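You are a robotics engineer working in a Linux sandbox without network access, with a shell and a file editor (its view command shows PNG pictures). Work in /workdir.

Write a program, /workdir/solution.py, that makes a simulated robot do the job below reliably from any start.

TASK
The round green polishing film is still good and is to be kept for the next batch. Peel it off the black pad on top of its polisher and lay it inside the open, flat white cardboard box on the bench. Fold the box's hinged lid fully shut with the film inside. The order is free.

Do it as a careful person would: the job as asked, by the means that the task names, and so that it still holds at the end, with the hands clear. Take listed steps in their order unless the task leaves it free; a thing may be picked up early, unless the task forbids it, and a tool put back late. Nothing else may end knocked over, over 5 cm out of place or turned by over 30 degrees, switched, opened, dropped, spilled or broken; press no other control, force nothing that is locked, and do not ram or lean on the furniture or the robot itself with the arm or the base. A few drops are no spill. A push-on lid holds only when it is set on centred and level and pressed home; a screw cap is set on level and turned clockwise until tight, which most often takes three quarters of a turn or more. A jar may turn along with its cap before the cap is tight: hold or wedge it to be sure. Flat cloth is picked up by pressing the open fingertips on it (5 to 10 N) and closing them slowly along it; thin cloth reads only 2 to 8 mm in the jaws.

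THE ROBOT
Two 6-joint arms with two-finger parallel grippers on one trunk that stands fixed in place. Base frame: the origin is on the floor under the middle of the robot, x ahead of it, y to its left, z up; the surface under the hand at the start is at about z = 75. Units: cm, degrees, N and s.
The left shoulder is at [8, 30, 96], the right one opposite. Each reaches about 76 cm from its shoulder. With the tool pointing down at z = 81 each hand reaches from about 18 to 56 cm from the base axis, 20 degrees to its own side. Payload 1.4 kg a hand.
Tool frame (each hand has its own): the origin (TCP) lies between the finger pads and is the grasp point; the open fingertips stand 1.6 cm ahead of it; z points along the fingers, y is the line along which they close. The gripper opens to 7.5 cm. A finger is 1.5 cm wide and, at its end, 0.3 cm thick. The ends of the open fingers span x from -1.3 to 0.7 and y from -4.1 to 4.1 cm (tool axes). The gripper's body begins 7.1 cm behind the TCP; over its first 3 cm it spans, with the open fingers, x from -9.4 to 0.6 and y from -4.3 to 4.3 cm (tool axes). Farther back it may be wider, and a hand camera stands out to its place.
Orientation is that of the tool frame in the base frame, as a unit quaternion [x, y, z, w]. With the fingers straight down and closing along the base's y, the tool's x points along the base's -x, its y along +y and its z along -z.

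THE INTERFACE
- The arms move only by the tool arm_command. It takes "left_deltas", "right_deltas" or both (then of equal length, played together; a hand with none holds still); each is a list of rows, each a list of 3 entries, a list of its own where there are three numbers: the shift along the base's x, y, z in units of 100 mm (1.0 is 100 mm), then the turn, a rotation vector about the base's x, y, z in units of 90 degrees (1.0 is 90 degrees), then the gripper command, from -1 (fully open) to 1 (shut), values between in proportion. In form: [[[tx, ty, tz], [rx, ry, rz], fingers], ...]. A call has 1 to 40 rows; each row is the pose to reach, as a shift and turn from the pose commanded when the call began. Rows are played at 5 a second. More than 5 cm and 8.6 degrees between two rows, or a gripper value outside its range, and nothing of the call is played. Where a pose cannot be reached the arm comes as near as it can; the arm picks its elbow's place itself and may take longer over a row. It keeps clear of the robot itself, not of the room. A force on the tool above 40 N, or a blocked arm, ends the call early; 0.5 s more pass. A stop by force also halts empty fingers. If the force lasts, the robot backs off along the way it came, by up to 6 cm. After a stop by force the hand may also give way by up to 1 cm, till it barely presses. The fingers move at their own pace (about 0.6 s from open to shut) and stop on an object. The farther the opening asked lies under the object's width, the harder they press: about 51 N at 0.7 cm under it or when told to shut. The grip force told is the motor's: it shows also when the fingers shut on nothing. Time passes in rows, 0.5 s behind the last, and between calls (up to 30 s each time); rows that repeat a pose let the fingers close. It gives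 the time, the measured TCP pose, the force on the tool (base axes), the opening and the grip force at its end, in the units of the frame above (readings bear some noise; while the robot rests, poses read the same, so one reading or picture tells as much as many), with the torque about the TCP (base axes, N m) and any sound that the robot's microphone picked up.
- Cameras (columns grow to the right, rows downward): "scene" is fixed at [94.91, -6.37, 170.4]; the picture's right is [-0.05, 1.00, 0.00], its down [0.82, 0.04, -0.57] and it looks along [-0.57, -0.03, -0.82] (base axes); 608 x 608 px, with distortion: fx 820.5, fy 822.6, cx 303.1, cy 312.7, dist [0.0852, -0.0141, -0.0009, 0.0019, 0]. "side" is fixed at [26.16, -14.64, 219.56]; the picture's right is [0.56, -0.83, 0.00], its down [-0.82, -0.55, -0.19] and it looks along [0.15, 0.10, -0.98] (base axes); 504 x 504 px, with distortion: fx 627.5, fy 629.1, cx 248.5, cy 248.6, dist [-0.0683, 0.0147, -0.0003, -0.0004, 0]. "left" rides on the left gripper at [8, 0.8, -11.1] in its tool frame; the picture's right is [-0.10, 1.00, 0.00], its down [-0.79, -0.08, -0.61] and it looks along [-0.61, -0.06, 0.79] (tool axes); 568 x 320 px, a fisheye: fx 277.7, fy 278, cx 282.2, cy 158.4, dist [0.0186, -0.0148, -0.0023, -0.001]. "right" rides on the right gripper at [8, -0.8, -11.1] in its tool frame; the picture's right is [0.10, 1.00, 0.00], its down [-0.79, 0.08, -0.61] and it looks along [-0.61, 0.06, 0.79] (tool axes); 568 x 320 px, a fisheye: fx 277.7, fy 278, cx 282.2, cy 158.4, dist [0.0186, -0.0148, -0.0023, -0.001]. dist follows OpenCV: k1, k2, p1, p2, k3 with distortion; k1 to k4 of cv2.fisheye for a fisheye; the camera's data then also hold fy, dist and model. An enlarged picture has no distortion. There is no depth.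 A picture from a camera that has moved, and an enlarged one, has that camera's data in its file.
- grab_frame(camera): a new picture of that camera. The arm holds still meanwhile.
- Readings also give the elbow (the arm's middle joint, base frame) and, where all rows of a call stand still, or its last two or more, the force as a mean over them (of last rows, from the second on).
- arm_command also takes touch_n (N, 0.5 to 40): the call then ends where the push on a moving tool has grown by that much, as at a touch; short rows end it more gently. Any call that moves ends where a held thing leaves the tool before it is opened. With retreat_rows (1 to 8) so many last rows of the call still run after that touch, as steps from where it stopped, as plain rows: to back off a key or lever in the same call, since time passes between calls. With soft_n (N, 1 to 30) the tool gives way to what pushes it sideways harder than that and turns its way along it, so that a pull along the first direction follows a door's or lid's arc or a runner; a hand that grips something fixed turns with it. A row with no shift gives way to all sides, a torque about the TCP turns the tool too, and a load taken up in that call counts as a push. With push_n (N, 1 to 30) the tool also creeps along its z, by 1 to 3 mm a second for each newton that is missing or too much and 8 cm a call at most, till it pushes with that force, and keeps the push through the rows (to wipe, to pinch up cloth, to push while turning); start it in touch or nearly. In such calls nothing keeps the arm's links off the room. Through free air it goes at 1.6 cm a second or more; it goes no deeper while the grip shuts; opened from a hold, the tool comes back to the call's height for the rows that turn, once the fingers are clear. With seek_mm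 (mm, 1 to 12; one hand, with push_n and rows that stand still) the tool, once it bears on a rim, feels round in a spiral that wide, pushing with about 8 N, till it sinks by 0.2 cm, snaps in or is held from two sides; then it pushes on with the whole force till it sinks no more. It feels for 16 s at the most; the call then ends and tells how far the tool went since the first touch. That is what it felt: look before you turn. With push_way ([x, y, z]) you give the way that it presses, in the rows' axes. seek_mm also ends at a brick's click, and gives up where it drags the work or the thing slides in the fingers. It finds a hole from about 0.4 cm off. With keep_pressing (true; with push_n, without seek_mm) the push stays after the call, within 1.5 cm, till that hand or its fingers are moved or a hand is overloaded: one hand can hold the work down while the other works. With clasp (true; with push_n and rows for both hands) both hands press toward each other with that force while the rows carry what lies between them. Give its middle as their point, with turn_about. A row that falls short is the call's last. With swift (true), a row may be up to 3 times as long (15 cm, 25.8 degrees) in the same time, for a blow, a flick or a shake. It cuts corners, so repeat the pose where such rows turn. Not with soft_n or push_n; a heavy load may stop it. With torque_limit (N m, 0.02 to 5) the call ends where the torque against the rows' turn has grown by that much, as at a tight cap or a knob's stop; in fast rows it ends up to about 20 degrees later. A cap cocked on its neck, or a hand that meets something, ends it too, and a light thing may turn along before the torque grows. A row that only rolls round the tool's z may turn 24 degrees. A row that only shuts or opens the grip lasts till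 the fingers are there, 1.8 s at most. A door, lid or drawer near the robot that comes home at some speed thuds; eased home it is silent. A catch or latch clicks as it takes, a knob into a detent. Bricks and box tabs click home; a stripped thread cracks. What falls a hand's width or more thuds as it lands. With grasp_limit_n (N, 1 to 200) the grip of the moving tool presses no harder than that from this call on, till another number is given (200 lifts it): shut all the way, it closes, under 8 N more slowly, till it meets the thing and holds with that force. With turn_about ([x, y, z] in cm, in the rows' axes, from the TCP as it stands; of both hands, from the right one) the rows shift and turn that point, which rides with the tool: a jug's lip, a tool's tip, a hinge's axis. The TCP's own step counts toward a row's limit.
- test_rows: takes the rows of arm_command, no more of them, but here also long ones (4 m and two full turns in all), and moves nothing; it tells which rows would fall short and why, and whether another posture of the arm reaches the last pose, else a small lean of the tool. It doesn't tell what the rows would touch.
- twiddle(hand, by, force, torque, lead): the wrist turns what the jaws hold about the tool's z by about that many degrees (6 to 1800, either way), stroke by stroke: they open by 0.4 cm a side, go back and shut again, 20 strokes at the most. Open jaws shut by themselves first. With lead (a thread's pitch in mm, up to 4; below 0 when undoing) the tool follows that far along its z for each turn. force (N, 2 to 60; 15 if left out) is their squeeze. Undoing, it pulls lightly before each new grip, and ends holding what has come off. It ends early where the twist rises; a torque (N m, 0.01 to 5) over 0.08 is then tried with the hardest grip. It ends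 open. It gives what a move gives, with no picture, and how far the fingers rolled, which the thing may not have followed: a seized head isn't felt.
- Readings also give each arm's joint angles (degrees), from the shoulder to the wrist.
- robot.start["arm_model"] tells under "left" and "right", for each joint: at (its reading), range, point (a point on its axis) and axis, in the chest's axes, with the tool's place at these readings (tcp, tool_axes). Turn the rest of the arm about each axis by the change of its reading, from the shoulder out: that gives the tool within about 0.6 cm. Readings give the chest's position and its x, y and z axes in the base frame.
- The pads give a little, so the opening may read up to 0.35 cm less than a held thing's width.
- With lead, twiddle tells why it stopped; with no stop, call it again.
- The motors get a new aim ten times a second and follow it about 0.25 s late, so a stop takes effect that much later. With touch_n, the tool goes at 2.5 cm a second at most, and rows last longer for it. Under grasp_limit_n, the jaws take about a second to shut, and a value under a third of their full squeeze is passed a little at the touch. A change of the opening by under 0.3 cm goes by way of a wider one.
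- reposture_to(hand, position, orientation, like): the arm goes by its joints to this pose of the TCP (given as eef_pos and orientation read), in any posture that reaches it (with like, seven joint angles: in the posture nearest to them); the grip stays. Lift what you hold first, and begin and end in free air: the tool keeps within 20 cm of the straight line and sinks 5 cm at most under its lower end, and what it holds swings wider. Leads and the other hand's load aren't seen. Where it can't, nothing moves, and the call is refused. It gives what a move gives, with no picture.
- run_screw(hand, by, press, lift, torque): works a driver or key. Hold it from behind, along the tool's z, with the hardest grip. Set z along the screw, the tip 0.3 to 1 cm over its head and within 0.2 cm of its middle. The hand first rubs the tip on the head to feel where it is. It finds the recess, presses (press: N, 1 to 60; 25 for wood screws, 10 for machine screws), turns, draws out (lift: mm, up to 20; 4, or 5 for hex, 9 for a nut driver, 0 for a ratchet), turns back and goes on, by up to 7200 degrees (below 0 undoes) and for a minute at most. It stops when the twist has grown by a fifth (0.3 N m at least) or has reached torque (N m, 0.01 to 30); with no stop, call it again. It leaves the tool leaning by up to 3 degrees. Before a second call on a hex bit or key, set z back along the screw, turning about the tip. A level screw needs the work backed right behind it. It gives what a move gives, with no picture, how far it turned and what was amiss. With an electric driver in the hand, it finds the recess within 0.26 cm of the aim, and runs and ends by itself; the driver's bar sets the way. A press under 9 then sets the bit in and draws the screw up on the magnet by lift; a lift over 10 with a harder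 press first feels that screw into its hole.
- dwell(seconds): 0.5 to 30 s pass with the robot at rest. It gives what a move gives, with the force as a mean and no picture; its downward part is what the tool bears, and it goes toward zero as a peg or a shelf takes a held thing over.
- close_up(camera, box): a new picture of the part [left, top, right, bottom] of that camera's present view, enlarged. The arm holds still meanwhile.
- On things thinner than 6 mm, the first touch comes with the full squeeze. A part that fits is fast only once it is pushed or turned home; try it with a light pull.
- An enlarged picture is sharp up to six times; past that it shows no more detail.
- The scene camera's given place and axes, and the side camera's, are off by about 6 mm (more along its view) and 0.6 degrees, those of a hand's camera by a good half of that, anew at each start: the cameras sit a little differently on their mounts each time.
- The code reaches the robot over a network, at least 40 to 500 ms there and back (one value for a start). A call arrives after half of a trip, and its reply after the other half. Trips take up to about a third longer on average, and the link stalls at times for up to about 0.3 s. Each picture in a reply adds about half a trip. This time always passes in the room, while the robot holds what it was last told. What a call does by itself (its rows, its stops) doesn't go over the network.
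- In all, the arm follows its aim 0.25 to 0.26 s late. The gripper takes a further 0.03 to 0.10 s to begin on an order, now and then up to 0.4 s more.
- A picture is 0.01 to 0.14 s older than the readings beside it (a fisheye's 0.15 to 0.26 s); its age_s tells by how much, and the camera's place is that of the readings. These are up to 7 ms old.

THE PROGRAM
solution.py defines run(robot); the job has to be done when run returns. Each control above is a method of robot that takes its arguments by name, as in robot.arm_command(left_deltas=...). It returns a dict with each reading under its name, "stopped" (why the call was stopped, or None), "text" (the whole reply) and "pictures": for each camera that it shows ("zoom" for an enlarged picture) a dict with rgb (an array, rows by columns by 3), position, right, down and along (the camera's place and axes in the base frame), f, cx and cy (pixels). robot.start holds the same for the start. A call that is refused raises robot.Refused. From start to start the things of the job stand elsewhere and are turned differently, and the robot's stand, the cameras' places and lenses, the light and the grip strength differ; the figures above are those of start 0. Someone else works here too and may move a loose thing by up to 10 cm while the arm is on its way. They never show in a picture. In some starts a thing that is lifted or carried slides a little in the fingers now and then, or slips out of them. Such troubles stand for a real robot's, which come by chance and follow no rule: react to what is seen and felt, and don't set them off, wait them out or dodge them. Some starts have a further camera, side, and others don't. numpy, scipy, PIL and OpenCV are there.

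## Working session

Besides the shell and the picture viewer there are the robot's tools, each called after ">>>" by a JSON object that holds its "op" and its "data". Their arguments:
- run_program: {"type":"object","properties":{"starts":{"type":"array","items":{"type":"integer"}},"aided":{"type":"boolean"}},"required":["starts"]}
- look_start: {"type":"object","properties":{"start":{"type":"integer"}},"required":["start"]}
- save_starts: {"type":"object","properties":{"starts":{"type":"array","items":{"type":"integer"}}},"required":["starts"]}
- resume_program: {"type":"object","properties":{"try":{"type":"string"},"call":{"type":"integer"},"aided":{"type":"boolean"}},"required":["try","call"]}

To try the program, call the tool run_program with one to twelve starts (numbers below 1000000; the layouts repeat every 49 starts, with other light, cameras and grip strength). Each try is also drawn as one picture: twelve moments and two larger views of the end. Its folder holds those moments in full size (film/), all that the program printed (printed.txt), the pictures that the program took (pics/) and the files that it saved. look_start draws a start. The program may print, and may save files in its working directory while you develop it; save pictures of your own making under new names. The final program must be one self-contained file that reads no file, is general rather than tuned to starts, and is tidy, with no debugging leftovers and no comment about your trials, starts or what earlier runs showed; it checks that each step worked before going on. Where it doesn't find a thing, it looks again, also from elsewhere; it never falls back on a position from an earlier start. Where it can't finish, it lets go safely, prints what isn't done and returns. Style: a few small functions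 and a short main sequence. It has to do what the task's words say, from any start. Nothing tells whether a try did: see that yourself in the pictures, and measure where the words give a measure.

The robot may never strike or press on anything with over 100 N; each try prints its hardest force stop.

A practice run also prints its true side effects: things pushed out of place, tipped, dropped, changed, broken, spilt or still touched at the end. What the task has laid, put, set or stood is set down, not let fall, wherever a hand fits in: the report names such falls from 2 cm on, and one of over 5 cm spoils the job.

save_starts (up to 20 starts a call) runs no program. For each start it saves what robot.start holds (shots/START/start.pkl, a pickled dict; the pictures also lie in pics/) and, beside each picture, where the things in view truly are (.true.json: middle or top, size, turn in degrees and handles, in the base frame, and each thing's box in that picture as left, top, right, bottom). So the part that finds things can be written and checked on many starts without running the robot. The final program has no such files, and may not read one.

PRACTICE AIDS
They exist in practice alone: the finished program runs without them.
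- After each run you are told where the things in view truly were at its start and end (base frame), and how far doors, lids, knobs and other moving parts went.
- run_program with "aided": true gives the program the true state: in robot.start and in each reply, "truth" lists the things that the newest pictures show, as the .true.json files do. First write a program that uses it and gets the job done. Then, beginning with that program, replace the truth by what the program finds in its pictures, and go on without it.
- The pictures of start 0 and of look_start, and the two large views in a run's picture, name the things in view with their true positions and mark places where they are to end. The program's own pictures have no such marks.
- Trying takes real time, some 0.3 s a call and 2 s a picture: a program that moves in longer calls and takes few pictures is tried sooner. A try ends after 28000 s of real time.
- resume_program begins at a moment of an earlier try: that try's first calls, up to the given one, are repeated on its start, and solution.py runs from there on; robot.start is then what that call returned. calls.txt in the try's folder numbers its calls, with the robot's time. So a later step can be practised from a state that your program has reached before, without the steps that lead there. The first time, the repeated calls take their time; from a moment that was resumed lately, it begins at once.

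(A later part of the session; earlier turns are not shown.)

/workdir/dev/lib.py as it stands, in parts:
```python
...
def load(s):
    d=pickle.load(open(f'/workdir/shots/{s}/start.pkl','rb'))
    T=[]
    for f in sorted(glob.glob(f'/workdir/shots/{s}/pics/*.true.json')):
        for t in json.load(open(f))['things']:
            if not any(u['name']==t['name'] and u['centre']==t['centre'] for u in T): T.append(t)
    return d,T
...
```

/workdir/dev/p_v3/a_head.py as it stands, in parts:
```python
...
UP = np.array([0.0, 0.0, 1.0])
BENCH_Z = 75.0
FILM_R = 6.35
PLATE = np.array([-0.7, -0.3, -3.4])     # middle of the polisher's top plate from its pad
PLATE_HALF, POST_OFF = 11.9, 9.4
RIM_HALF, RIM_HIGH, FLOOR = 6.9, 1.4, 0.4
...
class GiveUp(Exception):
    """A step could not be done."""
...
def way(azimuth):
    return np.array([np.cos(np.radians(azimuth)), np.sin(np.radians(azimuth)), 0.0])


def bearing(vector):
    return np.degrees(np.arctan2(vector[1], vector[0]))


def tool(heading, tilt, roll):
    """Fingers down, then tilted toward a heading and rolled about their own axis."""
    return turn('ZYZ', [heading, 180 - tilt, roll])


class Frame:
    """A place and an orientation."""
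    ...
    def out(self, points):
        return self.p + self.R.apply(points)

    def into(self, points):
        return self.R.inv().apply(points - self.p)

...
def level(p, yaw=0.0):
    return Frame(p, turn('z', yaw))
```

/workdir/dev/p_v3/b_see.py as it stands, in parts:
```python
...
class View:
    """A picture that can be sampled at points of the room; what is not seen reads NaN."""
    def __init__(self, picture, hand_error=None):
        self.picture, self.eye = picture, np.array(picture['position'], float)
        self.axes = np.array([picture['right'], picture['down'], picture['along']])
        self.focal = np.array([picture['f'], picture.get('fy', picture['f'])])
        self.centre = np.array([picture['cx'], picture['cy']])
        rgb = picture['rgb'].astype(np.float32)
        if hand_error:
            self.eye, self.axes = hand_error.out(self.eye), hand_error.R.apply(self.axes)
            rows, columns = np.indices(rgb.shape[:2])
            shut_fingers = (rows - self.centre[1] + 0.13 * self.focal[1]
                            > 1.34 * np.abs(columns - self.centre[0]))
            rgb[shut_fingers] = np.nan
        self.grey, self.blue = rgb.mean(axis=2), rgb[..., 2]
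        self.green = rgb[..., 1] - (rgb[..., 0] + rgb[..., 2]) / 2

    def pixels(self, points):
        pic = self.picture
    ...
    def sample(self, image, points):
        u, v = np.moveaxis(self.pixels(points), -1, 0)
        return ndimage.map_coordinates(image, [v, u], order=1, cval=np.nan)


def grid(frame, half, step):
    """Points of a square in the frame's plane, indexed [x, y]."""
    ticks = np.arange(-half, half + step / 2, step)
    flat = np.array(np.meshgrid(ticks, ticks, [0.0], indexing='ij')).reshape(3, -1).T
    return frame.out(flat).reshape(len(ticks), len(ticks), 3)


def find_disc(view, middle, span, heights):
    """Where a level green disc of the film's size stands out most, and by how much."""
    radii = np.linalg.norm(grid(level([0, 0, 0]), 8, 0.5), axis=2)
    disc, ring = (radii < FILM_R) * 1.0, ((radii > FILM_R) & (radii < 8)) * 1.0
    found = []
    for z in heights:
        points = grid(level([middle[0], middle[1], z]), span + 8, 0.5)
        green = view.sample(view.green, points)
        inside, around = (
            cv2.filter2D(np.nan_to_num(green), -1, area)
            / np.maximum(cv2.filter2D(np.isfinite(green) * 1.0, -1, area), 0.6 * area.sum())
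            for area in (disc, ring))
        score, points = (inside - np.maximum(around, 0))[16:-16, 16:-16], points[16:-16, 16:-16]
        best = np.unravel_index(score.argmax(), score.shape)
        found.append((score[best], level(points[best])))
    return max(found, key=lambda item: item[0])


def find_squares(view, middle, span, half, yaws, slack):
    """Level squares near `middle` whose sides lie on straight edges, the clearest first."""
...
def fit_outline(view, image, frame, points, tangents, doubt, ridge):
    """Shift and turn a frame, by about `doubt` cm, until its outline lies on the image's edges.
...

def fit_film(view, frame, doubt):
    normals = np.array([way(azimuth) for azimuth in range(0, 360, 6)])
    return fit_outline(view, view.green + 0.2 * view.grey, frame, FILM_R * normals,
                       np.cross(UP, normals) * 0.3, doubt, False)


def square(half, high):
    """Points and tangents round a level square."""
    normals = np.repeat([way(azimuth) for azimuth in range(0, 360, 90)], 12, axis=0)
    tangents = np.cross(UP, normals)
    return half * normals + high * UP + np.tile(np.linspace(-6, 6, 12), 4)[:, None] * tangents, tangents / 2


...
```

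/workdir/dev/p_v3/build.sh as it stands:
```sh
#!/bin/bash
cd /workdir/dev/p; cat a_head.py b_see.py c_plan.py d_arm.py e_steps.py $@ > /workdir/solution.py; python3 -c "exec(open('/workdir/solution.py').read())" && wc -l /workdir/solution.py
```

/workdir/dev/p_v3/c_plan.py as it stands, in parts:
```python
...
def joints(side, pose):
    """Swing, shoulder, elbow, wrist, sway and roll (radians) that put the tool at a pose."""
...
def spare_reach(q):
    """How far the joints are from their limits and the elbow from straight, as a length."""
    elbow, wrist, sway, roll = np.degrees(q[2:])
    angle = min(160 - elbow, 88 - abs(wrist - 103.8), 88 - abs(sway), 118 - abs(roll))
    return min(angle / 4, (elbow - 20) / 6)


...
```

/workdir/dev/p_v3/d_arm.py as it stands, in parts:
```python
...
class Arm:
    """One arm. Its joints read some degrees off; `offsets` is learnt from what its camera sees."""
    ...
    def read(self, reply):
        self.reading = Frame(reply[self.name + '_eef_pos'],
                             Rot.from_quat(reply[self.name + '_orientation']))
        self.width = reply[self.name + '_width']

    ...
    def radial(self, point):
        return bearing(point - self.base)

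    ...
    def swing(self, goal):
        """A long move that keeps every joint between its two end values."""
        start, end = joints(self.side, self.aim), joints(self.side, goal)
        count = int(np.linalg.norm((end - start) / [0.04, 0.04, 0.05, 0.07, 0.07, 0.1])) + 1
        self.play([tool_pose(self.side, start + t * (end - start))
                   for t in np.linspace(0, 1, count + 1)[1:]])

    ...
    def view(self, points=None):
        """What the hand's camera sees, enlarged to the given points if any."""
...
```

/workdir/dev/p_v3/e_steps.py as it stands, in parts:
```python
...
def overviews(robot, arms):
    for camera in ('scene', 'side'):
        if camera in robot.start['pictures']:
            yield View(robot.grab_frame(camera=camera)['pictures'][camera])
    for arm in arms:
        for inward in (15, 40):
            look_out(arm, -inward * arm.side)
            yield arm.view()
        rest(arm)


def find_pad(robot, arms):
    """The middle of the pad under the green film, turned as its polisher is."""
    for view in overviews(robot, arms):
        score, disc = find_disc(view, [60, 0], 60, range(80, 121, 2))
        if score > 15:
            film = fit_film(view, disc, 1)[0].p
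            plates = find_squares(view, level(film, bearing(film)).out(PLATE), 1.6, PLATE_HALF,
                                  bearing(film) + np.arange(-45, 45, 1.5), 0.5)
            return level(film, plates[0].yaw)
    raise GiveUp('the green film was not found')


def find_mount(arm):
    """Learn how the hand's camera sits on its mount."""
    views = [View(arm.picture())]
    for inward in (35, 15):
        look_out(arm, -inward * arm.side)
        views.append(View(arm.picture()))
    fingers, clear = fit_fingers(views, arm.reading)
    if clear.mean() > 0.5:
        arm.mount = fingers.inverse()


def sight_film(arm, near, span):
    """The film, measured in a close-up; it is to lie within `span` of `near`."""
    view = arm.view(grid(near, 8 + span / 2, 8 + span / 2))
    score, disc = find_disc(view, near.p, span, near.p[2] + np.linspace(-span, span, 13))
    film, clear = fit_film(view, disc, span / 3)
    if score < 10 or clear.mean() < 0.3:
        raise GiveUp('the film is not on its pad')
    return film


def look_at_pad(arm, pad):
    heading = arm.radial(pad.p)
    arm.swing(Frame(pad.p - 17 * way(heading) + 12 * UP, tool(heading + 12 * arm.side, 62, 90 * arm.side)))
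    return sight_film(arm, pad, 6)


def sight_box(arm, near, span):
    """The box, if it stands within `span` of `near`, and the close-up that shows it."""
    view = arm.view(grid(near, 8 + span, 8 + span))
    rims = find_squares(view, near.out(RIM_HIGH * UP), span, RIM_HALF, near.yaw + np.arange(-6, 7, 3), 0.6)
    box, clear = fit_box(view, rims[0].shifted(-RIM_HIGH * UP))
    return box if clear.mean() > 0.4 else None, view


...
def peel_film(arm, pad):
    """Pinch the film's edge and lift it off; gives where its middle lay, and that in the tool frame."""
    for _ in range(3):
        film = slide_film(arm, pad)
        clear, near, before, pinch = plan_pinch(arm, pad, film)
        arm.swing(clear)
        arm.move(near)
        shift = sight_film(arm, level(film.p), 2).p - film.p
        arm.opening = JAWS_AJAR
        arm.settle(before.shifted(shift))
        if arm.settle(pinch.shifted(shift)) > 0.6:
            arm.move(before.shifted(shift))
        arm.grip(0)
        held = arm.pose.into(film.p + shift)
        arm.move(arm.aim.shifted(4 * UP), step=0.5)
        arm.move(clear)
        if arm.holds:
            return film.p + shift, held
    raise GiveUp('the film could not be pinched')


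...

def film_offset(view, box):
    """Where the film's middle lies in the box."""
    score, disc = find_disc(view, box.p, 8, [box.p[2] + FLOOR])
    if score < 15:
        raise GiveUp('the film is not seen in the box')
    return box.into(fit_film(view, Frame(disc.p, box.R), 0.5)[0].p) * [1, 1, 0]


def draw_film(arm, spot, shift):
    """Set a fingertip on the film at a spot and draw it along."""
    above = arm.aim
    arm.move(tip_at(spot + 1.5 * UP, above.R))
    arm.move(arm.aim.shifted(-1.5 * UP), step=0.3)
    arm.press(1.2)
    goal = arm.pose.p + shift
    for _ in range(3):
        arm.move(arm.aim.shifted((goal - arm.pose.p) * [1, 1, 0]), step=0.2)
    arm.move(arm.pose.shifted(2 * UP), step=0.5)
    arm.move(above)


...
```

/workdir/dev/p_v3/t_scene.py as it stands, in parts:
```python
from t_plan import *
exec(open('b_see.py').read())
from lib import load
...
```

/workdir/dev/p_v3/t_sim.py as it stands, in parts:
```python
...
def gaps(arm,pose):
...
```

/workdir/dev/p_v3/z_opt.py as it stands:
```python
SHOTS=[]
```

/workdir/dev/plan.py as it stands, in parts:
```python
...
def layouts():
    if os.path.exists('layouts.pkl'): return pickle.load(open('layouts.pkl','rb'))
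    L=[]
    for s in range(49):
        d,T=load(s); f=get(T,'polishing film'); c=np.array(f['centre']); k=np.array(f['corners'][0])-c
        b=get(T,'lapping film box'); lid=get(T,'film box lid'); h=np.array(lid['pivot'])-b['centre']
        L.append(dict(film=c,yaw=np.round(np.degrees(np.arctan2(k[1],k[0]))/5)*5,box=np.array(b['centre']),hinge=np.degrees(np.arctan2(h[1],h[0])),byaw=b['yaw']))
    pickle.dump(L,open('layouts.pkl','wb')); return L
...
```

```bash
cd /workdir/dev/p; python3 - <<'E'
s=open('b_see.py').read()
s=s.replace("""        self.green = rgb[..., 1] - (rgb[..., 0] + rgb[..., 2]) / 2
""","""        self.green = rgb[..., 1] - (rgb[..., 0] + rgb[..., 2]) / 2
        self.filmy = self.green + 0.2 * self.grey        # glare turns the green film white
""")
s=s.replace("""        green = view.sample(view.green, points)
        inside, around = (
            cv2.filter2D(np.nan_to_num(green), -1, area)
            / np.maximum(cv2.filter2D(np.isfinite(green) * 1.0, -1, area), 0.6 * area.sum())""","""        filmy = view.sample(view.filmy, points)
        inside, around = (
            cv2.filter2D(np.nan_to_num(filmy), -1, area)
            / np.maximum(cv2.filter2D(np.isfinite(filmy) * 1.0, -1, area), 0.6 * area.sum())""")
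s=s.replace("""    return fit_outline(view, view.green + 0.2 * view.grey, frame, FILM_R * normals,
                       np.cross(UP, normals) * 0.3, doubt, False)""","""    return fit_outline(view, view.filmy, frame, FILM_R * normals, np.cross(UP, normals) * 0.3, doubt, False)""")
open('b_see.py','w').write(s)
E
cat > t_false.py <<'E'
import sys,time,os,pickle,glob,re; sys.path.insert(0,'..')
os.environ['OMP_NUM_THREADS']='1'; os.environ['OPENBLAS_NUM_THREADS']='1'
for f in ('a_head','b_see'): exec(open(f+'.py').read())
cv2.setNumThreads(1)
from lib import load
np.set_printoptions(precision=2,suppress=True,linewidth=200)
L=pickle.load(open('../layouts.pkl','rb'))
def greenness(v,film):
    g=v.sample(v.green,grid(film,4.5,.5)); return np.nanpercentile(g,80) if np.isfinite(g).any() else 0
def one(s):
    d,T=load(s); l=L[s%49]; out=[]
    for c in ('scene','side'):
        v=View(d['pictures'][c]); sc,disc=find_disc(v,[60,0],60,[101.9]); f,cl=fit_film(v,disc,1); a=(sc,cl.mean(),greenness(v,f),np.linalg.norm(disc.p-l['film']))
        pic=dict(d['pictures'][c]); rgb=pic['rgb'].copy(); cv2.fillConvexPoly(rgb,v.pixels(np.array([disc.p+7.2*way(x) for x in range(0,360,10)])).astype(np.int32),(40,40,40)); pic['rgb']=rgb
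        v=View(pic); sc,disc=find_disc(v,[60,0],60,[101.9]); f,cl=fit_film(v,disc,1)
        out.append((s,c=='side',*a,sc,cl.mean(),greenness(v,f),*(disc.p-l['film'])[:2]))
    return out
if __name__=='__main__':
    from multiprocessing import Pool
    S=sorted(int(x) for x in os.listdir('/workdir/shots'))
    R=np.array(sum(Pool(2).map(one,S),[])); np.save('/tmp/false.npy',R)
    for k,n in enumerate('score clear green err fscore fclear fgreen'.split()): print(n,np.percentile(R[:,2+k],[0,1,5,50,95,99,100]))
    print(R[np.argsort(R[:,2]-R[:,6])[:8]]); print(R[np.argsort(-R[:,7])[:5]]); print(R[np.argsort(-R[:,8])[:5]])
E
time python3 t_false.py
```

```text
score [38.49 40.01 48.2  65.04 78.47 83.45 85.66]
clear [0.51 0.51 0.62 0.75 0.78 0.79 0.8 ]
green [22.96 31.08 37.86 50.99 60.35 63.94 66.  ]
err [0.1  0.22 0.22 0.67 1.82 2.43 3.31]
fscore [12.13 13.39 14.64 19.47 26.34 29.29 34.11]
fclear [0.02 0.05 0.06 0.15 0.27 0.32 0.35]
fgreen [-3.76 -2.52 -1.37  4.1  16.6  35.64 88.04]
[[ 104.      0.     40.02    0.65   40.03    1.3    28.12    0.14    0.72  -47.3    29.9 ]
 [1096.      0.     44.33    0.7    31.52    0.95   28.48    0.13    1.5   -45.8    29.4 ]
 [1089.      0.     39.84    0.67   28.53    1.2    21.74    0.16    4.64  -45.8    30.4 ]
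 [1054.      0.     43.93    0.69   33.86    0.81   24.73    0.11   10.82   14.7    23.4 ]
 [  42.      0.     42.44    0.68   33.84    1.57   22.87    0.14    2.66  -43.8    32.9 ]
 [  38.      0.     45.14    0.66   43.78    2.02   23.17    0.13    1.54  -43.3    31.9 ]
 [1074.      0.     48.28    0.67   46.93    0.67   26.28    0.07   10.47    9.7   -23.6 ]
 [1042.      1.     38.49    0.68   22.96    0.71   16.45    0.07    2.84   22.7    35.9 ]]
[[1012.      1.     68.34    0.77   54.68    0.81   17.42    0.35   10.19   14.2     3.4 ]
 [1008.      0.     62.6     0.74   58.01    1.12   24.42    0.35    9.78  -25.3    41.4 ]
 [1043.      0.     74.78    0.77   58.66    0.63   20.46    0.32    5.21  -35.3   -29.6 ]
 [1088.      0.     61.79    0.74   59.96    1.06   29.53    0.32   14.25   -6.8    11.3 ]
 [1005.      0.     60.82    0.75   49.65    0.22   20.56    0.32    5.8   -34.3    41.9 ]]
[[1001.      1.     62.98    0.75   49.21    0.32   28.02    0.17   88.04   53.2     5.9 ]
 [1007.      1.     67.1     0.76   51.3     0.45   21.83    0.16   79.79   53.2     7.9 ]
 [1030.      1.     66.85    0.76   53.57    0.32   22.69    0.12   79.53   53.2     7.9 ]
 [1053.      1.     58.7     0.74   45.99    0.61   18.89    0.22   34.29   37.1    40.9 ]
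 [1046.      1.     60.41    0.74   47.61    0.32   18.38    0.14   31.44   53.2     6.9 ]]
real	1m41.916s
user	3m5.603s
sys	0m5.689s
```

```bash
cd /workdir/dev/p; python3 - <<'E'
s=open('a_head.py').read()
s=s.replace("FILM_R = 6.35\n","FILM_R, PAD_HIGH = 6.35, 26.9             # the film's radius; the polisher's height up to its pad\n")
open('a_head.py','w').write(s)

s=open('b_see.py').read()
old=s[s.index("def fit_film("):s.index("def square(")]
new='''def find_film(view, near, span, rises, doubt):
    """The film, if its outline is seen within `span` of `near` and about one of `rises` above it."""
    score, disc = find_disc(view, near.p, span, near.p[2] + np.array(rises))
    normals = np.array([way(azimuth) for azimuth in range(0, 360, 6)])
    film, clear = fit_outline(view, view.filmy, Frame(disc, near.R), FILM_R * normals,
                              np.cross(UP, normals) * 0.3, doubt, False)
    return film if score > 15 and clear.mean() > 0.4 else None


'''
s=s.replace(old,new).replace("found.append((score[best], level(points[best])))\n    return max(found","found.append((score[best], points[best]))\n    return max(found")
open('b_see.py','w').write(s)

s=open('e_steps.py').read()
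s=s.replace("for camera in ('scene', 'side'):","for camera in ('side', 'scene'):")
old=s[s.index("    for view in overviews(robot, arms):"):s.index("def find_mount(")]
new='''    ahead = level([60, 0, BENCH_Z + PAD_HIGH])
    for view in overviews(robot, arms):
        film = find_film(view, ahead, 60, [0], 1)
        if film:
            sight = film.p - view.eye
            pad = view.eye + sight * (ahead.p - view.eye)[2] / sight[2]
            plates = find_squares(view, level(pad, bearing(pad)).out(PLATE), 1.6, PLATE_HALF,
                                  bearing(pad) + np.arange(-45, 45, 1.5), 0.5)
            return level(pad, plates[0].yaw)
    raise GiveUp('the green film was not found')


'''
s=s.replace(old,new)
old=s[s.index("def sight_film("):s.index("def sight_box(")]
new='''def sight_film(arm, near, span):
    """The film, measured in a close-up, if it lies within `span` of `near`."""
    view = arm.view(grid(near, 8 + span / 2, 8 + span / 2))
    return find_film(view, level(near.p), span, np.linspace(-span, span, 13), span / 3)


def look_at_pad(arm, pad):
    heading = arm.radial(pad.p)
    for back, high, skew in ((17, 12, 12), (14, 17, 12), (21, 15, 0)):
        arm.swing(Frame(pad.p - back * way(heading) + high * UP,
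                        tool(heading + skew * arm.side, 62, 90 * arm.side)))
        film = sight_film(arm, pad, 6)
        if film:
            return film
    raise GiveUp('the film is not seen on its pad')


'''
s=s.replace(old,new)
s=s.replace("shift = sight_film(arm, level(film.p), 2).p - film.p","shift = (sight_film(arm, level(film.p), 2) or film).p - film.p")
old=s[s.index("def film_offset("):s.index("def draw_film(")]
new='''def sight_filled_box(arm, near, span):
    """The box and where the film's middle lies in it, if both are seen."""
    box, view = sight_box(arm, near, span)
    film = box and find_film(view, box, 8, [FLOOR], 0.5)
    return (box, box.into(film.p) * [1, 1, 0]) if film else (None, None)


'''
s=s.replace(old,new)
open('e_steps.py','w').write(s)
E
grep -n "film_offset" e_steps.py; sed -n '/^def centre_film/,/^# ---/p' e_steps.py
```

```text
282:        offset, box = film_offset(view, seen), on_bench(arm, seen)
338:    offset = film_offset(view, seen)
def centre_film(arm, pad, held, box):
    """See that the film lies within the walls, and draw it there if it does not; gives the box."""
    for _ in range(5):
        seen, view = sight_box(arm, box, 3)
        if not seen:
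            box = find_box(arm, pad)
            arm.swing(box.carry(plan_lay(arm, held, box, obstacles(pad) + lid_blocks(box))[0]))
            continue
        offset, box = film_offset(view, seen), on_bench(arm, seen)
        if np.abs(offset).max() < SLACK:
            return box
        draw_film(arm, box.out(offset / 2 + FLOOR * UP), -box.R.apply(offset))
    raise GiveUp('the film does not lie flat in the box')


# ---------------------------------------------------------------- folding
```

```bash
cd /workdir/dev/p; cat t_sim.py
```

```text
import sys,pickle; sys.path.insert(0,'..')
for f in ('a_head','b_see','c_plan','d_arm','e_steps'): exec(open(f+'.py').read())
import plan,inspect,multiprocessing as mp
np.set_printoptions(precision=1,suppress=True,linewidth=200)
L=pickle.load(open('../layouts.pkl','rb')); C={}
HANDS={s:plan.hand(1.0,s) for s in (1,-1)}
def links2(side,q):
    d=way(np.degrees(q[0])); o=np.array([6,30*side,96.])+2*d
    e=o+UPPER_ARM*(np.cos(q[1])*d+np.sin(q[1])*UP); w=e+FOREARM*(np.cos(q[1]-q[2])*d+np.sin(q[1]-q[2])*UP); c=tool_pose(side,q).out(-WRIST)
    return np.vstack([np.linspace(e,w,10),np.linspace(w,c,4)])
def gaps(arm,pose):
    l=C['l']; H,tag=HANDS[arm.side]; W=pose.out(H); K=links2(arm.side,joints(arm.side,pose)); W=np.vstack([W,K]); rad=np.r_[np.zeros(len(H)),np.full(len(K),3.5)]; tag=np.r_[tag,['link']*len(K)]
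    P=Rot.from_euler('z',-l['yaw'],degrees=True).apply(W-l['film']*[1,1,0]); D=plan.env(P)
    for k,v in plan.env(P-[-.64,48.86,0]).items():
        if k not in('bottle','tub'): D[k+'2']=v
    D['lever2']=np.minimum(plan.seg(P-[-.64,48.86,0],(-10.2,-9.6,104),(-14.6,-8.6,105.1))-.9,D['lever2'] if 0 else plan.seg(P-[-.64,48.86,0],(-10,9.2,104),(-14.6,9,105.1))-.9)
    if not C['folding'] or 0: D['lid']=plan.liddist(l,W)
    o=C['arms'][-arm.side]; O=o.sent.out(hand_points(0))[::3]
    if np.linalg.norm(o.sent.p-pose.p)<40: D['other']=np.linalg.norm(W[::7,None]-O,axis=2).min(1).repeat(7)[:len(W)]
    D['platen']=np.where(tag=='tip',9,D['platen'])
    n=min(D,key=lambda n:(D[n]-rad).min()); g=D[n]-rad; return round(g.min(),1),n,str(tag[g.argmin()])
def play(s,poses):
    C['arms'][s.side]=s
    st=[f for f in inspect.stack(0)[1:] if f.function not in ('mv','move','swing','grip','settle','press','job','<module>')]; key=st[0].function+('<'+st[1].function if st[0].function in('rest','look_out','look_down','look_at_pad') else '')
    for p in poses[::2]+poses[-1:]:
        g=gaps(s,p); r=spare_reach(joints(s.side,p))
        if g<C['min'].get(key,(99,)): C['min'][key]=g
        C['reach'][key]=min(r,C['reach'].get(key,99))
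    s.sent=s.reading=poses[-1]; s.width=.14 if C['hold'] else 0; C['rows']+=len(poses)+3
Arm.play=play; Arm.picture=lambda s:None; Arm.press=lambda s,l:None; Arm.learn=lambda s,seen,*a:seen
_init=Arm.__init__
def init(s,r,side): _init(s,r,side); C['arms'][side]=s
Arm.__init__=init
class View:
    def __init__(s,*a): pass
Arm.view=lambda s,p=None:None
fit_fingers=lambda *a:(None,np.zeros(3)); find_squares=lambda *a:[C['box'].shifted(1.4*UP)]; fit_box=lambda *a:(C['box'],np.ones(3))
lid_vote=lambda v,b:float(abs((b.yaw-C['box'].yaw+180)%360-180)<5); find_pad=lambda *a:C['pad']; film_offset=lambda a,b:np.zeros(3)
_ps=plan_stroke
def plan_stroke(a,p):
    r=_ps(a,p); C['out']=(r[-1].p-r[-2].p)/np.linalg.norm(r[-1].p-r[-2].p); C['n']=0; return r
def sight_film(*a):
    C['n']+=1
    if 'out' in C and C['n']>1: C['hold']=True; return C['pad'].shifted(3.7*C['out'])
    return C['pad']
_lg=let_go
def let_go(*a): C['hold']=False; _lg(*a)
_mv=Arm.move
def mv(s,*g,**k):
    if len(g)>5: C['folding']=True
    _mv(s,*g,**k)
Arm.move=mv
def lid_is_shut(arm,box): look_down(arm,box.p); C['folder']=arm.side; return True
if len(sys.argv)>2: # PUTBACK
    def lay_film(arm,pad,held):
        look_out(arm, arm.radial(pad.p)); find_box(arm,pad); raise GiveUp('Done')
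class R:
    class Refused(Exception): pass
def job(s):
    l=L[s]; C.clear(); C.update(l=l,arms={},min={},reach={},hold=False,folding=False,n=0,rows=0,pad=level(l['film'],l['yaw']),box=level([*l['box'][:2],75],l['hinge']))
    r=R(); r.start=pickle.load(open(f'/workdir/shots/{s}/start.pkl','rb')); import io,contextlib; b=io.StringIO()
    with contextlib.redirect_stdout(b): run(r)
    bad={k:(float(v[0]),*v[1:]) for k,v in C['min'].items() if v[0]<(1.6 if k in('slide_film','peel_film','lay_film','let_go','put_back') else 2.5 if k=='fold_lid' else 3.5)}
    return '%2d %s %ds %s %s %s'%(s,'' if 'Done' in b.getvalue() else b.getvalue(),C['rows']/5,'swap' if C.get('folder')!=(1 if l['film'][1]>0 else -1) else '',str(bad).replace("'",''),{k:round(float(v),1) for k,v in C['reach'].items() if v<2.5} or '')
if __name__=='__main__':
    with mp.Pool(2) as p:
        for o in p.imap(job,eval(sys.argv[1])): print(o,flush=True)
```

```bash
cd /workdir/dev/p; sed -i 's/film_offset=lambda a,b:np.zeros(3)/find_film=lambda v,box,*a:box/' t_sim.py
cat > t_look.py <<'E'
import sys; sys.argv=sys.argv[:1]
exec(open('t_sim.py').read().split("if __name__")[0])
seen=set()
for s,l in enumerate(L):
    k=(tuple(l['film'].round(0)),l['yaw'])
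    if k in seen: continue
    seen.add(k); C.clear(); C.update(l=l,arms={},min={},reach={},hold=False,folding=False,n=0,rows=0)
    r=R(); r.start=pickle.load(open(f'/workdir/shots/{s}/start.pkl','rb')); arms=[Arm(r,1),Arm(r,-1)]; arm=arms[0 if l['film'][1]>0 else 1]; pad=level(l['film'],l['yaw']); heading=arm.radial(pad.p); o=[]
    for back, high, skew in ((17, 12, 12), (14, 17, 12), (21, 15, 0),(17,18,12),(22,12,12)):
        p=Frame(pad.p - back * way(heading) + high * UP, tool(heading + skew * arm.side, 62, 90 * arm.side))
        cam=p.out([8,.8*arm.side,-11.1]); d=p.R.inv().apply(pad.p-cam); ax=np.array([[-.1*arm.side,1,0],[-.79,-.08*arm.side,-.61],[-.61,-.06*arm.side,.79]])@d
        o.append('%4.1f %4.1f (%3.0f %3.0f)'%(spare_reach(joints(arm.side,p)),gaps(arm,p)[0],*np.degrees(np.arctan2(ax[:2],ax[2]))))
    print(s,l['film'][:2],' | '.join(o))
E
python3 t_look.py
```

```text
0 [71.8 -6.9]  7.8  6.9 (  4 -17) |  3.1  9.0 ( 15 -17) |  7.9  9.0 (  6 -25) |  4.4  9.0 ( 13 -18) |  9.9  9.0 (  0 -18)
1 [66.8  8.1]  9.9  6.8 ( -4 -17) |  6.2  9.0 (-15 -17) |  8.0  9.0 ( -6 -25) |  7.0  9.0 (-13 -18) | 10.2  9.0 ( -0 -18)
5 [71.8  3.1]  7.1  6.4 ( -4 -17) |  1.9  9.0 (-15 -17) |  7.8  9.0 ( -6 -25) |  3.5  9.0 (-13 -18) |  9.4  9.0 ( -0 -18)
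7 [61.8  3.1] 10.1  6.0 ( -4 -17) |  7.4  9.0 (-15 -17) |  8.1  9.0 ( -6 -25) |  8.0  9.0 (-13 -18) | 10.4  9.0 ( -0 -18)
9 [ 66.8 -11.9] 10.0  7.4 (  4 -17) |  6.8  9.0 ( 15 -17) |  8.1  9.0 (  6 -25) |  7.4  9.0 ( 13 -18) | 10.3  9.0 (  0 -18)
10 [62.8 31.7] 10.4  5.2 ( -4 -17) |  9.2  9.0 (-15 -17) |  8.4  9.0 ( -6 -25) |  9.6  9.0 (-13 -18) | 10.9  7.3 ( -0 -18)
15 [71.8 -1.9]  6.9  6.3 (  4 -17) |  1.5  9.0 ( 15 -17) |  7.8  9.0 (  6 -25) |  3.2  9.0 ( 13 -18) |  9.2  9.0 (  0 -18)
16 [76.9 24.6]  7.1  5.3 ( -4 -17) |  1.9  9.0 (-15 -17) |  7.8  9.0 ( -6 -25) |  3.5  9.0 (-13 -18) |  9.4  7.1 ( -0 -18)
17 [66.8 -6.9]  9.8  6.7 (  4 -17) |  6.0  9.0 ( 15 -17) |  8.0  9.0 (  6 -25) |  6.8  9.0 ( 13 -18) | 10.2  9.0 (  0 -18)
19 [ 74.1 -27.4]  8.5  5.2 (  4 -17) |  4.2  9.0 ( 15 -17) |  7.9  9.0 (  6 -25) |  5.3  9.0 ( 13 -18) | 10.0  7.6 (  0 -18)
21 [66.8 -1.9]  9.0  6.1 (  4 -17) |  4.9  9.0 ( 15 -17) |  7.9  9.0 (  6 -25) |  5.9  9.0 ( 13 -18) | 10.1  9.0 (  0 -18)
22 [ 60.  -48.6] 10.4  6.0 (  4 -17) |  9.1  9.0 ( 15 -17) |  8.4  9.0 (  6 -25) |  9.5  9.0 ( 13 -18) | 10.9  8.8 (  0 -18)
23 [66.8  3.1]  9.2  6.2 ( -4 -17) |  5.2  9.0 (-15 -17) |  8.0  9.0 ( -6 -25) |  6.1  9.0 (-13 -18) | 10.1  9.0 ( -0 -18)
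24 [76.9 17.6]  6.6  5.6 ( -4 -17) |  1.0  9.0 (-15 -17) |  7.8  9.0 ( -6 -25) |  2.9  9.0 (-13 -18) |  9.0  7.1 ( -0 -18)
32 [71.8 13.1]  8.6  7.7 ( -4 -17) |  4.4  9.0 (-15 -17) |  7.9  9.0 ( -6 -25) |  5.4  9.0 (-13 -18) | 10.1  9.0 ( -0 -18)
44 [ 71.8 -16.9]  9.0  8.3 (  4 -17) |  4.9  9.0 ( 15 -17) |  7.9  9.0 (  6 -25) |  5.9  9.0 ( 13 -18) | 10.1  9.0 (  0 -18)
46 [76.9 31.7]  7.2  5.2 ( -4 -17) |  2.1  9.0 (-15 -17) |  7.8  9.0 ( -6 -25) |  3.6  9.0 (-13 -18) |  9.4  7.3 ( -0 -18)
48 [61.8 -6.9] 10.2  6.4 (  4 -17) |  8.0  9.0 ( 15 -17) |  8.2  9.0 (  6 -25) |  8.5  9.0 ( 13 -18) | 10.6  9.0 (  0 -18)
```

```bash
cd /workdir/dev/p; python3 - <<'E'
s=open('e_steps.py').read()
s=s.replace("for back, high, skew in ((17, 12, 12), (14, 17, 12), (21, 15, 0)):","for back, high in ((17, 12), (19, 18), (23, 12)):").replace("tool(heading + skew * arm.side, 62, 90 * arm.side)))\n        film = sight_film","tool(heading + 12 * arm.side, 62, 90 * arm.side)))\n        film = sight_film")
open('e_steps.py','w').write(s)
E
sed -n '/^def look_at_pad/,/^def sight_box/p' e_steps.py; ./build.sh z_dbg.py z_opt.py; python3 t_sim.py "range(0,49,8)" 2>&1 | tail -12 | cut -c1-200
```

```text
def look_at_pad(arm, pad):
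    heading = arm.radial(pad.p)
    for back, high in ((17, 12), (19, 18), (23, 12)):
        arm.swing(Frame(pad.p - back * way(heading) + high * UP,
                        tool(heading + 12 * arm.side, 62, 90 * arm.side)))
        film = sight_film(arm, pad, 6)
        if film:
            return film
    raise GiveUp('the film is not seen on its pad')


def sight_box(arm, near, span):
968 /workdir/solution.py
 0  145s  {} 
 8  146s  {} 
16  183s swap {} {'peel_film': 2.0}
24  184s swap {withdraw: (1.7, body2, cam)} {'slide_film': 2.0}
32  143s  {} 
40  151s  {} 
48  161s swap {withdraw: (2.7, tub, tip)} 
```

>>> {"op": "run_program", "data": {"starts": [104,130,131,134,136,137,140,141,143,146,113,114]}}

```text
start 104: the program ran to its end; ended at 200 s after 92 calls; force stops 0; side effects: none; picture: runs/038_start104/film.png
truly, at the start (base frame, cm): polishing film middle [71.8, -6.9, 101.9]; lapping film box middle [42.9, -17.8, 75.7], turned 88.0 degrees; film box lid middle [31.8, -17.4, 82.3], turned to 125.0 degrees (shut 0.0, open 125.0); waste water tub middle [51.0, -38.5, 80.0], turned -90.0 degrees; mains switch middle [53.4, 33.4, 78.5], turned to 12.0 degrees (shut -12.0, open 12.0); short-tailed cable coil middle [37.4, 42.3, 76.1], turned -90.0 degrees; up key middle [55.4, 45.1, 87.0], slid to -0.0 (shut 0.0, open 0.1); mains switch middle [53.9, -15.2, 78.5], turned to 12.0 degrees (shut -12.0, open 12.0); mode key middle [55.4, 47.4, 87.0], slid to -0.0 (shut 0.0, open 0.1); start key middle [55.9, -12.5, 87.0], slid to -0.0 (shut 0.0, open 0.1); masking tape roll middle [59.4, 22.3, 76.0], turned -60.0 degrees; bottle cap middle [56.3, 11.7, 90.2], turned -70.0 degrees; front right clamp lever middle [59.7, 32.4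, 104.3], turned to 112.0 degrees (shut 0.0, open 115.0); clear key middle [55.9, -10.3, 87.0], slid to -0.0 (shut 0.0, open 0.1); water bottle middle [56.3, 11.7, 82.8], turned -70.0 degrees; cable tail middle [52.1, 50.4, 77.2]
truly, at the end (base frame, cm): polishing film middle [43.6, -17.9, 75.4]; lapping film box middle [43.5, -17.8, 75.7], turned 88.0 degrees; film box lid middle [43.6, -17.8, 76.5], turned to -0.0 degrees (shut 0.0, open 125.0); front right clamp lever middle [61.9, -17.9, 104.3], turned to 0.0 degrees (shut 0.0, open 115.0); start key middle [55.9, -12.5, 87.0], slid to -0.0 (shut 0.0, open 0.1); clear key middle [55.9, -10.3, 87.0], slid to -0.0 (shut 0.0, open 0.1); jog key middle [56.0, -8.0, 87.0], slid to -0.0 (shut 0.0, open 0.1); down key middle [56.0, -5.8, 87.0], slid to -0.0 (shut 0.0, open 0.1); waste water tub middle [51.0, -38.5, 80.0], turned -90.0 degrees; mains switch middle [53.9, -15.2, 78.5], turned to 12.0 degrees (shut -12.0, open 12.0); up key middle [56.0, -3.5, 87.0], slid to -0.0 (shut 0.0, open 0.1); mode key middle [56.1, -1.3, 87.0], slid to -0.0 (shut 0.0, open 0.1); platen crank middle [71.1, -7.2, 100.0], turned to 0.0 degrees (shut 0.0, open 360.0); rubber polishing pad middle [71.8, -6.9, 101.6], turned -90.0 degrees; platen middle [71.8, -6.9, 100.8], turned to -0.0 degrees (shut 0.0, open 360.0); short-tailed cable coil middle [37.4, 42.3, 76.1], turned -90.0 degrees
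truly, parts that move: film box lid turns from 0 (shut) to 125 (open) degrees: 125 at the start, -0 to 125 on the way, -0 at the end; mains switch turns from -12 (shut) to 12 (open) degrees: 12 at the start, 12 to 12 on the way, 12 at the end; up key slides from 0 (shut) to 1 (open) mm: -0 at the start, -0 to -0 on the way, -0 at the end; mains switch turns from -12 (shut) to 12 (open) degrees: 12 at the start, 12 to 12 on the way, 12 at the end; mode key slides from 0 (shut) to 1 (open) mm: -0 at the start, -0 to -0 on the way, -0 at the end; start key slides from 0 (shut) to 1 (open) mm: -0 at the start, -0 to -0 on the way, -0 at the end; front right clamp lever turns from 0 (shut) to 115 (open) degrees: 112 at the start, 0 to 112 on the way, 0 at the end; clear key slides from 0 (shut) to 1 (open) mm: -0 at the start, -0 to -0 on the way, -0 at the end
Done: the film lies in the box and the lid is shut.

start 130: the program ran to its end; ended at 252 s after 97 calls; force stops 0; side effects: none; picture: runs/038_start130/film.png
truly, at the start (base frame, cm): polishing film middle [71.8, 13.1, 101.9]; lapping film box middle [41.6, 11.4, 75.7], turned 71.0 degrees; film box lid middle [31.2, 15.1, 82.3], turned to 125.0 degrees (shut 0.0, open 125.0); bottle cap middle [56.3, 31.7, 90.2], turned -70.0 degrees; water bottle middle [56.3, 31.7, 82.8], turned -70.0 degrees; waste water tub middle [51.0, -18.5, 80.0], turned -90.0 degrees; mode key middle [56.1, 18.7, 87.0], slid to -0.0 (shut 0.0, open 0.1); up key middle [56.0, 16.5, 87.0], slid to -0.0 (shut 0.0, open 0.1); down key middle [56.0, 14.2, 87.0], slid to -0.0 (shut 0.0, open 0.1); jog key middle [56.0, 12.0, 87.0], slid to -0.0 (shut 0.0, open 0.1); clear key middle [55.9, 9.7, 87.0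], slid to -0.0 (shut 0.0, open 0.1); bottle cap middle [66.0, -30.5, 90.2], turned -70.0 degrees; masking tape roll middle [59.4, 42.3, 76.0], turned -60.0 degrees; water bottle middle [66.0, -30.5, 82.8], turned -70.0 degrees; front left clamp lever middle [61.4, 23.6, 104.3], turned to 0.0 degrees (shut 0.0, open 115.0); start key middle [55.9, 7.5, 87.0], slid to -0.0 (shut 0.0, open 0.1)
truly, at the end (base frame, cm): polishing film middle [42.4, 11.3, 75.4]; lapping film box middle [42.3, 11.1, 75.7], turned 71.0 degrees; film box lid middle [42.4, 11.1, 76.5], turned to -0.0 degrees (shut 0.0, open 125.0); front left clamp lever middle [61.4, 23.6, 104.3], turned to 0.0 degrees (shut 0.0, open 115.0); mode key middle [56.1, 18.7, 87.0], slid to -0.0 (shut 0.0, open 0.1); up key middle [56.0, 16.5, 87.0], slid to -0.0 (shut 0.0, open 0.1); down key middle [56.0, 14.2, 87.0], slid to -0.0 (shut 0.0, open 0.1); jog key middle [56.0, 12.0, 87.0], slid to -0.0 (shut 0.0, open 0.1); bottle cap middle [56.3, 31.7, 90.2], turned -70.0 degrees; clear key middle [55.9, 9.7, 87.0], slid to -0.0 (shut 0.0, open 0.1); start key middle [55.9, 7.5, 87.0], slid to -0.0 (shut 0.0, open 0.1); front right clamp lever middle [61.9, 2.1, 104.3], turned to 0.0 degrees (shut 0.0, open 115.0); rubber polishing pad middle [71.9, 13.1, 101.6], turned -90.0 degrees; platen middle [71.8, 13.1, 100.8], turned to -0.0 degrees (shut 0.0, open 360.0); water bottle middle [56.3, 31.7, 82.8], turned -70.0 degrees; second fibre polisher middle [68.6, 12.8, 91.2], turned -91.0 degrees
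truly, parts that move: film box lid turns from 0 (shut) to 125 (open) degrees: 125 at the start, -0 to 125 on the way, -0 at the end; mode key slides from 0 (shut) to 1 (open) mm: -0 at the start, -0 to -0 on the way, -0 at the end; up key slides from 0 (shut) to 1 (open) mm: -0 at the start, -0 to -0 on the way, -0 at the end; down key slides from 0 (shut) to 1 (open) mm: -0 at the start, -0 to -0 on the way, -0 at the end; jog key slides from 0 (shut) to 1 (open) mm: -0 at the start, -0 to -0 on the way, -0 at the end; clear key slides from 0 (shut) to 1 (open) mm: -0 at the start, -0 to -0 on the way, -0 at the end; front left clamp lever turns from 0 (shut) to 115 (open) degrees: 0 at the start, 0 to 0 on the way, 0 at the end; start key slides from 0 (shut) to 1 (open) mm: -0 at the start, -0 to -0 on the way, -0 at the end
Done: the film lies in the box and the lid is shut.

start 131: the program ran to its end; ended at 213 s after 91 calls; force stops 0; side effects: none; picture: runs/038_start131/film.png
truly, at the start (base frame, cm): polishing film middle [71.8, -6.9, 101.9]; lapping film box middle [42.2, -14.6, 75.7], turned 94.0 degrees; film box lid middle [31.2, -15.4, 82.3], turned to 125.0 degrees (shut 0.0, open 125.0); waste water tub middle [51.0, -38.5, 80.0], turned -90.0 degrees; mains switch middle [53.4, 33.4, 78.5], turned to 12.0 degrees (shut -12.0, open 12.0); short-tailed cable coil middle [37.4, 42.3, 76.1], turned -90.0 degrees; clear key middle [55.4, 38.4, 87.0], slid to -0.0 (shut 0.0, open 0.1); jog key middle [55.4, 40.6, 87.0], slid to -0.0 (shut 0.0, open 0.1); down key middle [55.4, 42.9, 87.0], slid to -0.0 (shut 0.0, open 0.1); up key middle [55.4, 45.1, 87.0], slid to -0.0 (shut 0.0, open 0.1); mains switch middle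 [53.9, -15.2, 78.5], turned to 12.0 degrees (shut -12.0, open 12.0); mode key middle [55.4, 47.4, 87.0], slid to -0.0 (shut 0.0, open 0.1); start key middle [55.9, -12.5, 87.0], slid to -0.0 (shut 0.0, open 0.1); masking tape roll middle [59.4, 22.3, 76.0], turned -60.0 degrees; bottle cap middle [56.3, 11.7, 90.2], turned -70.0 degrees; water bottle middle [56.3, 11.7, 82.8], turned -70.0 degrees
truly, at the end (base frame, cm): polishing film middle [42.8, -14.5, 75.4]; lapping film box middle [42.6, -14.5, 75.7], turned 94.0 degrees; film box lid middle [42.7, -14.5, 76.5], turned to -0.0 degrees (shut 0.0, open 125.0); front right clamp lever middle [61.9, -17.9, 104.3], turned to 0.0 degrees (shut 0.0, open 115.0); start key middle [55.9, -12.5, 87.0], slid to -0.0 (shut 0.0, open 0.1); clear key middle [55.9, -10.3, 87.0], slid to -0.0 (shut 0.0, open 0.1); jog key middle [56.0, -8.0, 87.0], slid to -0.0 (shut 0.0, open 0.1); down key middle [56.0, -5.8, 87.0], slid to -0.0 (shut 0.0, open 0.1); up key middle [56.0, -3.5, 87.0], slid to -0.0 (shut 0.0, open 0.1); mains switch middle [53.9, -15.2, 78.5], turned to 12.0 degrees (shut -12.0, open 12.0); mode key middle [56.1, -1.3, 87.0], slid to -0.0 (shut 0.0, open 0.1); platen crank middle [71.1, -7.2, 100.0], turned to 0.0 degrees (shut 0.0, open 360.0); rubber polishing pad middle [71.8, -6.9, 101.6], turned -90.0 degrees; platen middle [71.8, -6.9, 100.8], turned to -0.0 degrees (shut 0.0, open 360.0); waste water tub middle [51.0, -38.5, 80.0], turned -90.0 degrees; front left clamp lever middle [61.4, 3.6, 104.3], turned to 0.0 degrees (shut 0.0, open 115.0)
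truly, parts that move: film box lid turns from 0 (shut) to 125 (open) degrees: 125 at the start, -0 to 125 on the way, -0 at the end; mains switch turns from -12 (shut) to 12 (open) degrees: 12 at the start, 12 to 12 on the way, 12 at the end; clear key slides from 0 (shut) to 1 (open) mm: -0 at the start, -0 to -0 on the way, -0 at the end; jog key slides from 0 (shut) to 1 (open) mm: -0 at the start, -0 to -0 on the way, -0 at the end; down key slides from 0 (shut) to 1 (open) mm: -0 at the start, -0 to -0 on the way, -0 at the end; up key slides from 0 (shut) to 1 (open) mm: -0 at the start, -0 to -0 on the way, -0 at the end; mains switch turns from -12 (shut) to 12 (open) degrees: 12 at the start, 12 to 12 on the way, 12 at the end; mode key slides from 0 (shut) to 1 (open) mm: -0 at the start, -0 to -0 on the way, -0 at the end
Done: the film lies in the box and the lid is shut.

start 134: the program ran to its end; ended at 230 s after 104 calls; force stops 0; side effects: none; picture: runs/038_start134/film.png
truly, at the start (base frame, cm): polishing film middle [71.8, 3.1, 101.9]; lapping film box middle [42.3, 0.9, 75.7], turned 2.0 degrees; film box lid middle [41.9, 12.0, 82.3], turned to 125.0 degrees (shut 0.0, open 125.0); waste water tub middle [51.0, -28.5, 80.0], turned -90.0 degrees; bottle cap middle [56.3, 21.7, 90.2], turned -70.0 degrees; water bottle middle [56.3, 21.7, 82.8], turned -70.0 degrees; mains switch middle [53.4, 43.4, 78.5], turned to 12.0 degrees (shut -12.0, open 12.0); start key middle [55.4, 46.2, 87.0], slid to -0.0 (shut 0.0, open 0.1); masking tape roll middle [59.4, 32.3, 76.0], turned -60.0 degrees; clear key middle [55.4, 48.4, 87.0], slid to -0.0 (shut 0.0, open 0.1); short-tailed cable coil middle [37.4, 52.3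, 76.1], turned -90.0 degrees; jog key middle [55.4, 50.6, 87.0], slid to -0.0 (shut 0.0, open 0.1); mode key middle [56.1, 8.7, 87.0], slid to -0.0 (shut 0.0, open 0.1); down key middle [55.4, 52.9, 87.0], slid to -0.0 (shut 0.0, open 0.1); bottle cap middle [66.0, -40.5, 90.2], turned -70.0 degrees; front right clamp lever middle [59.7, 42.4, 104.3], turned to 112.0 degrees (shut 0.0, open 115.0)
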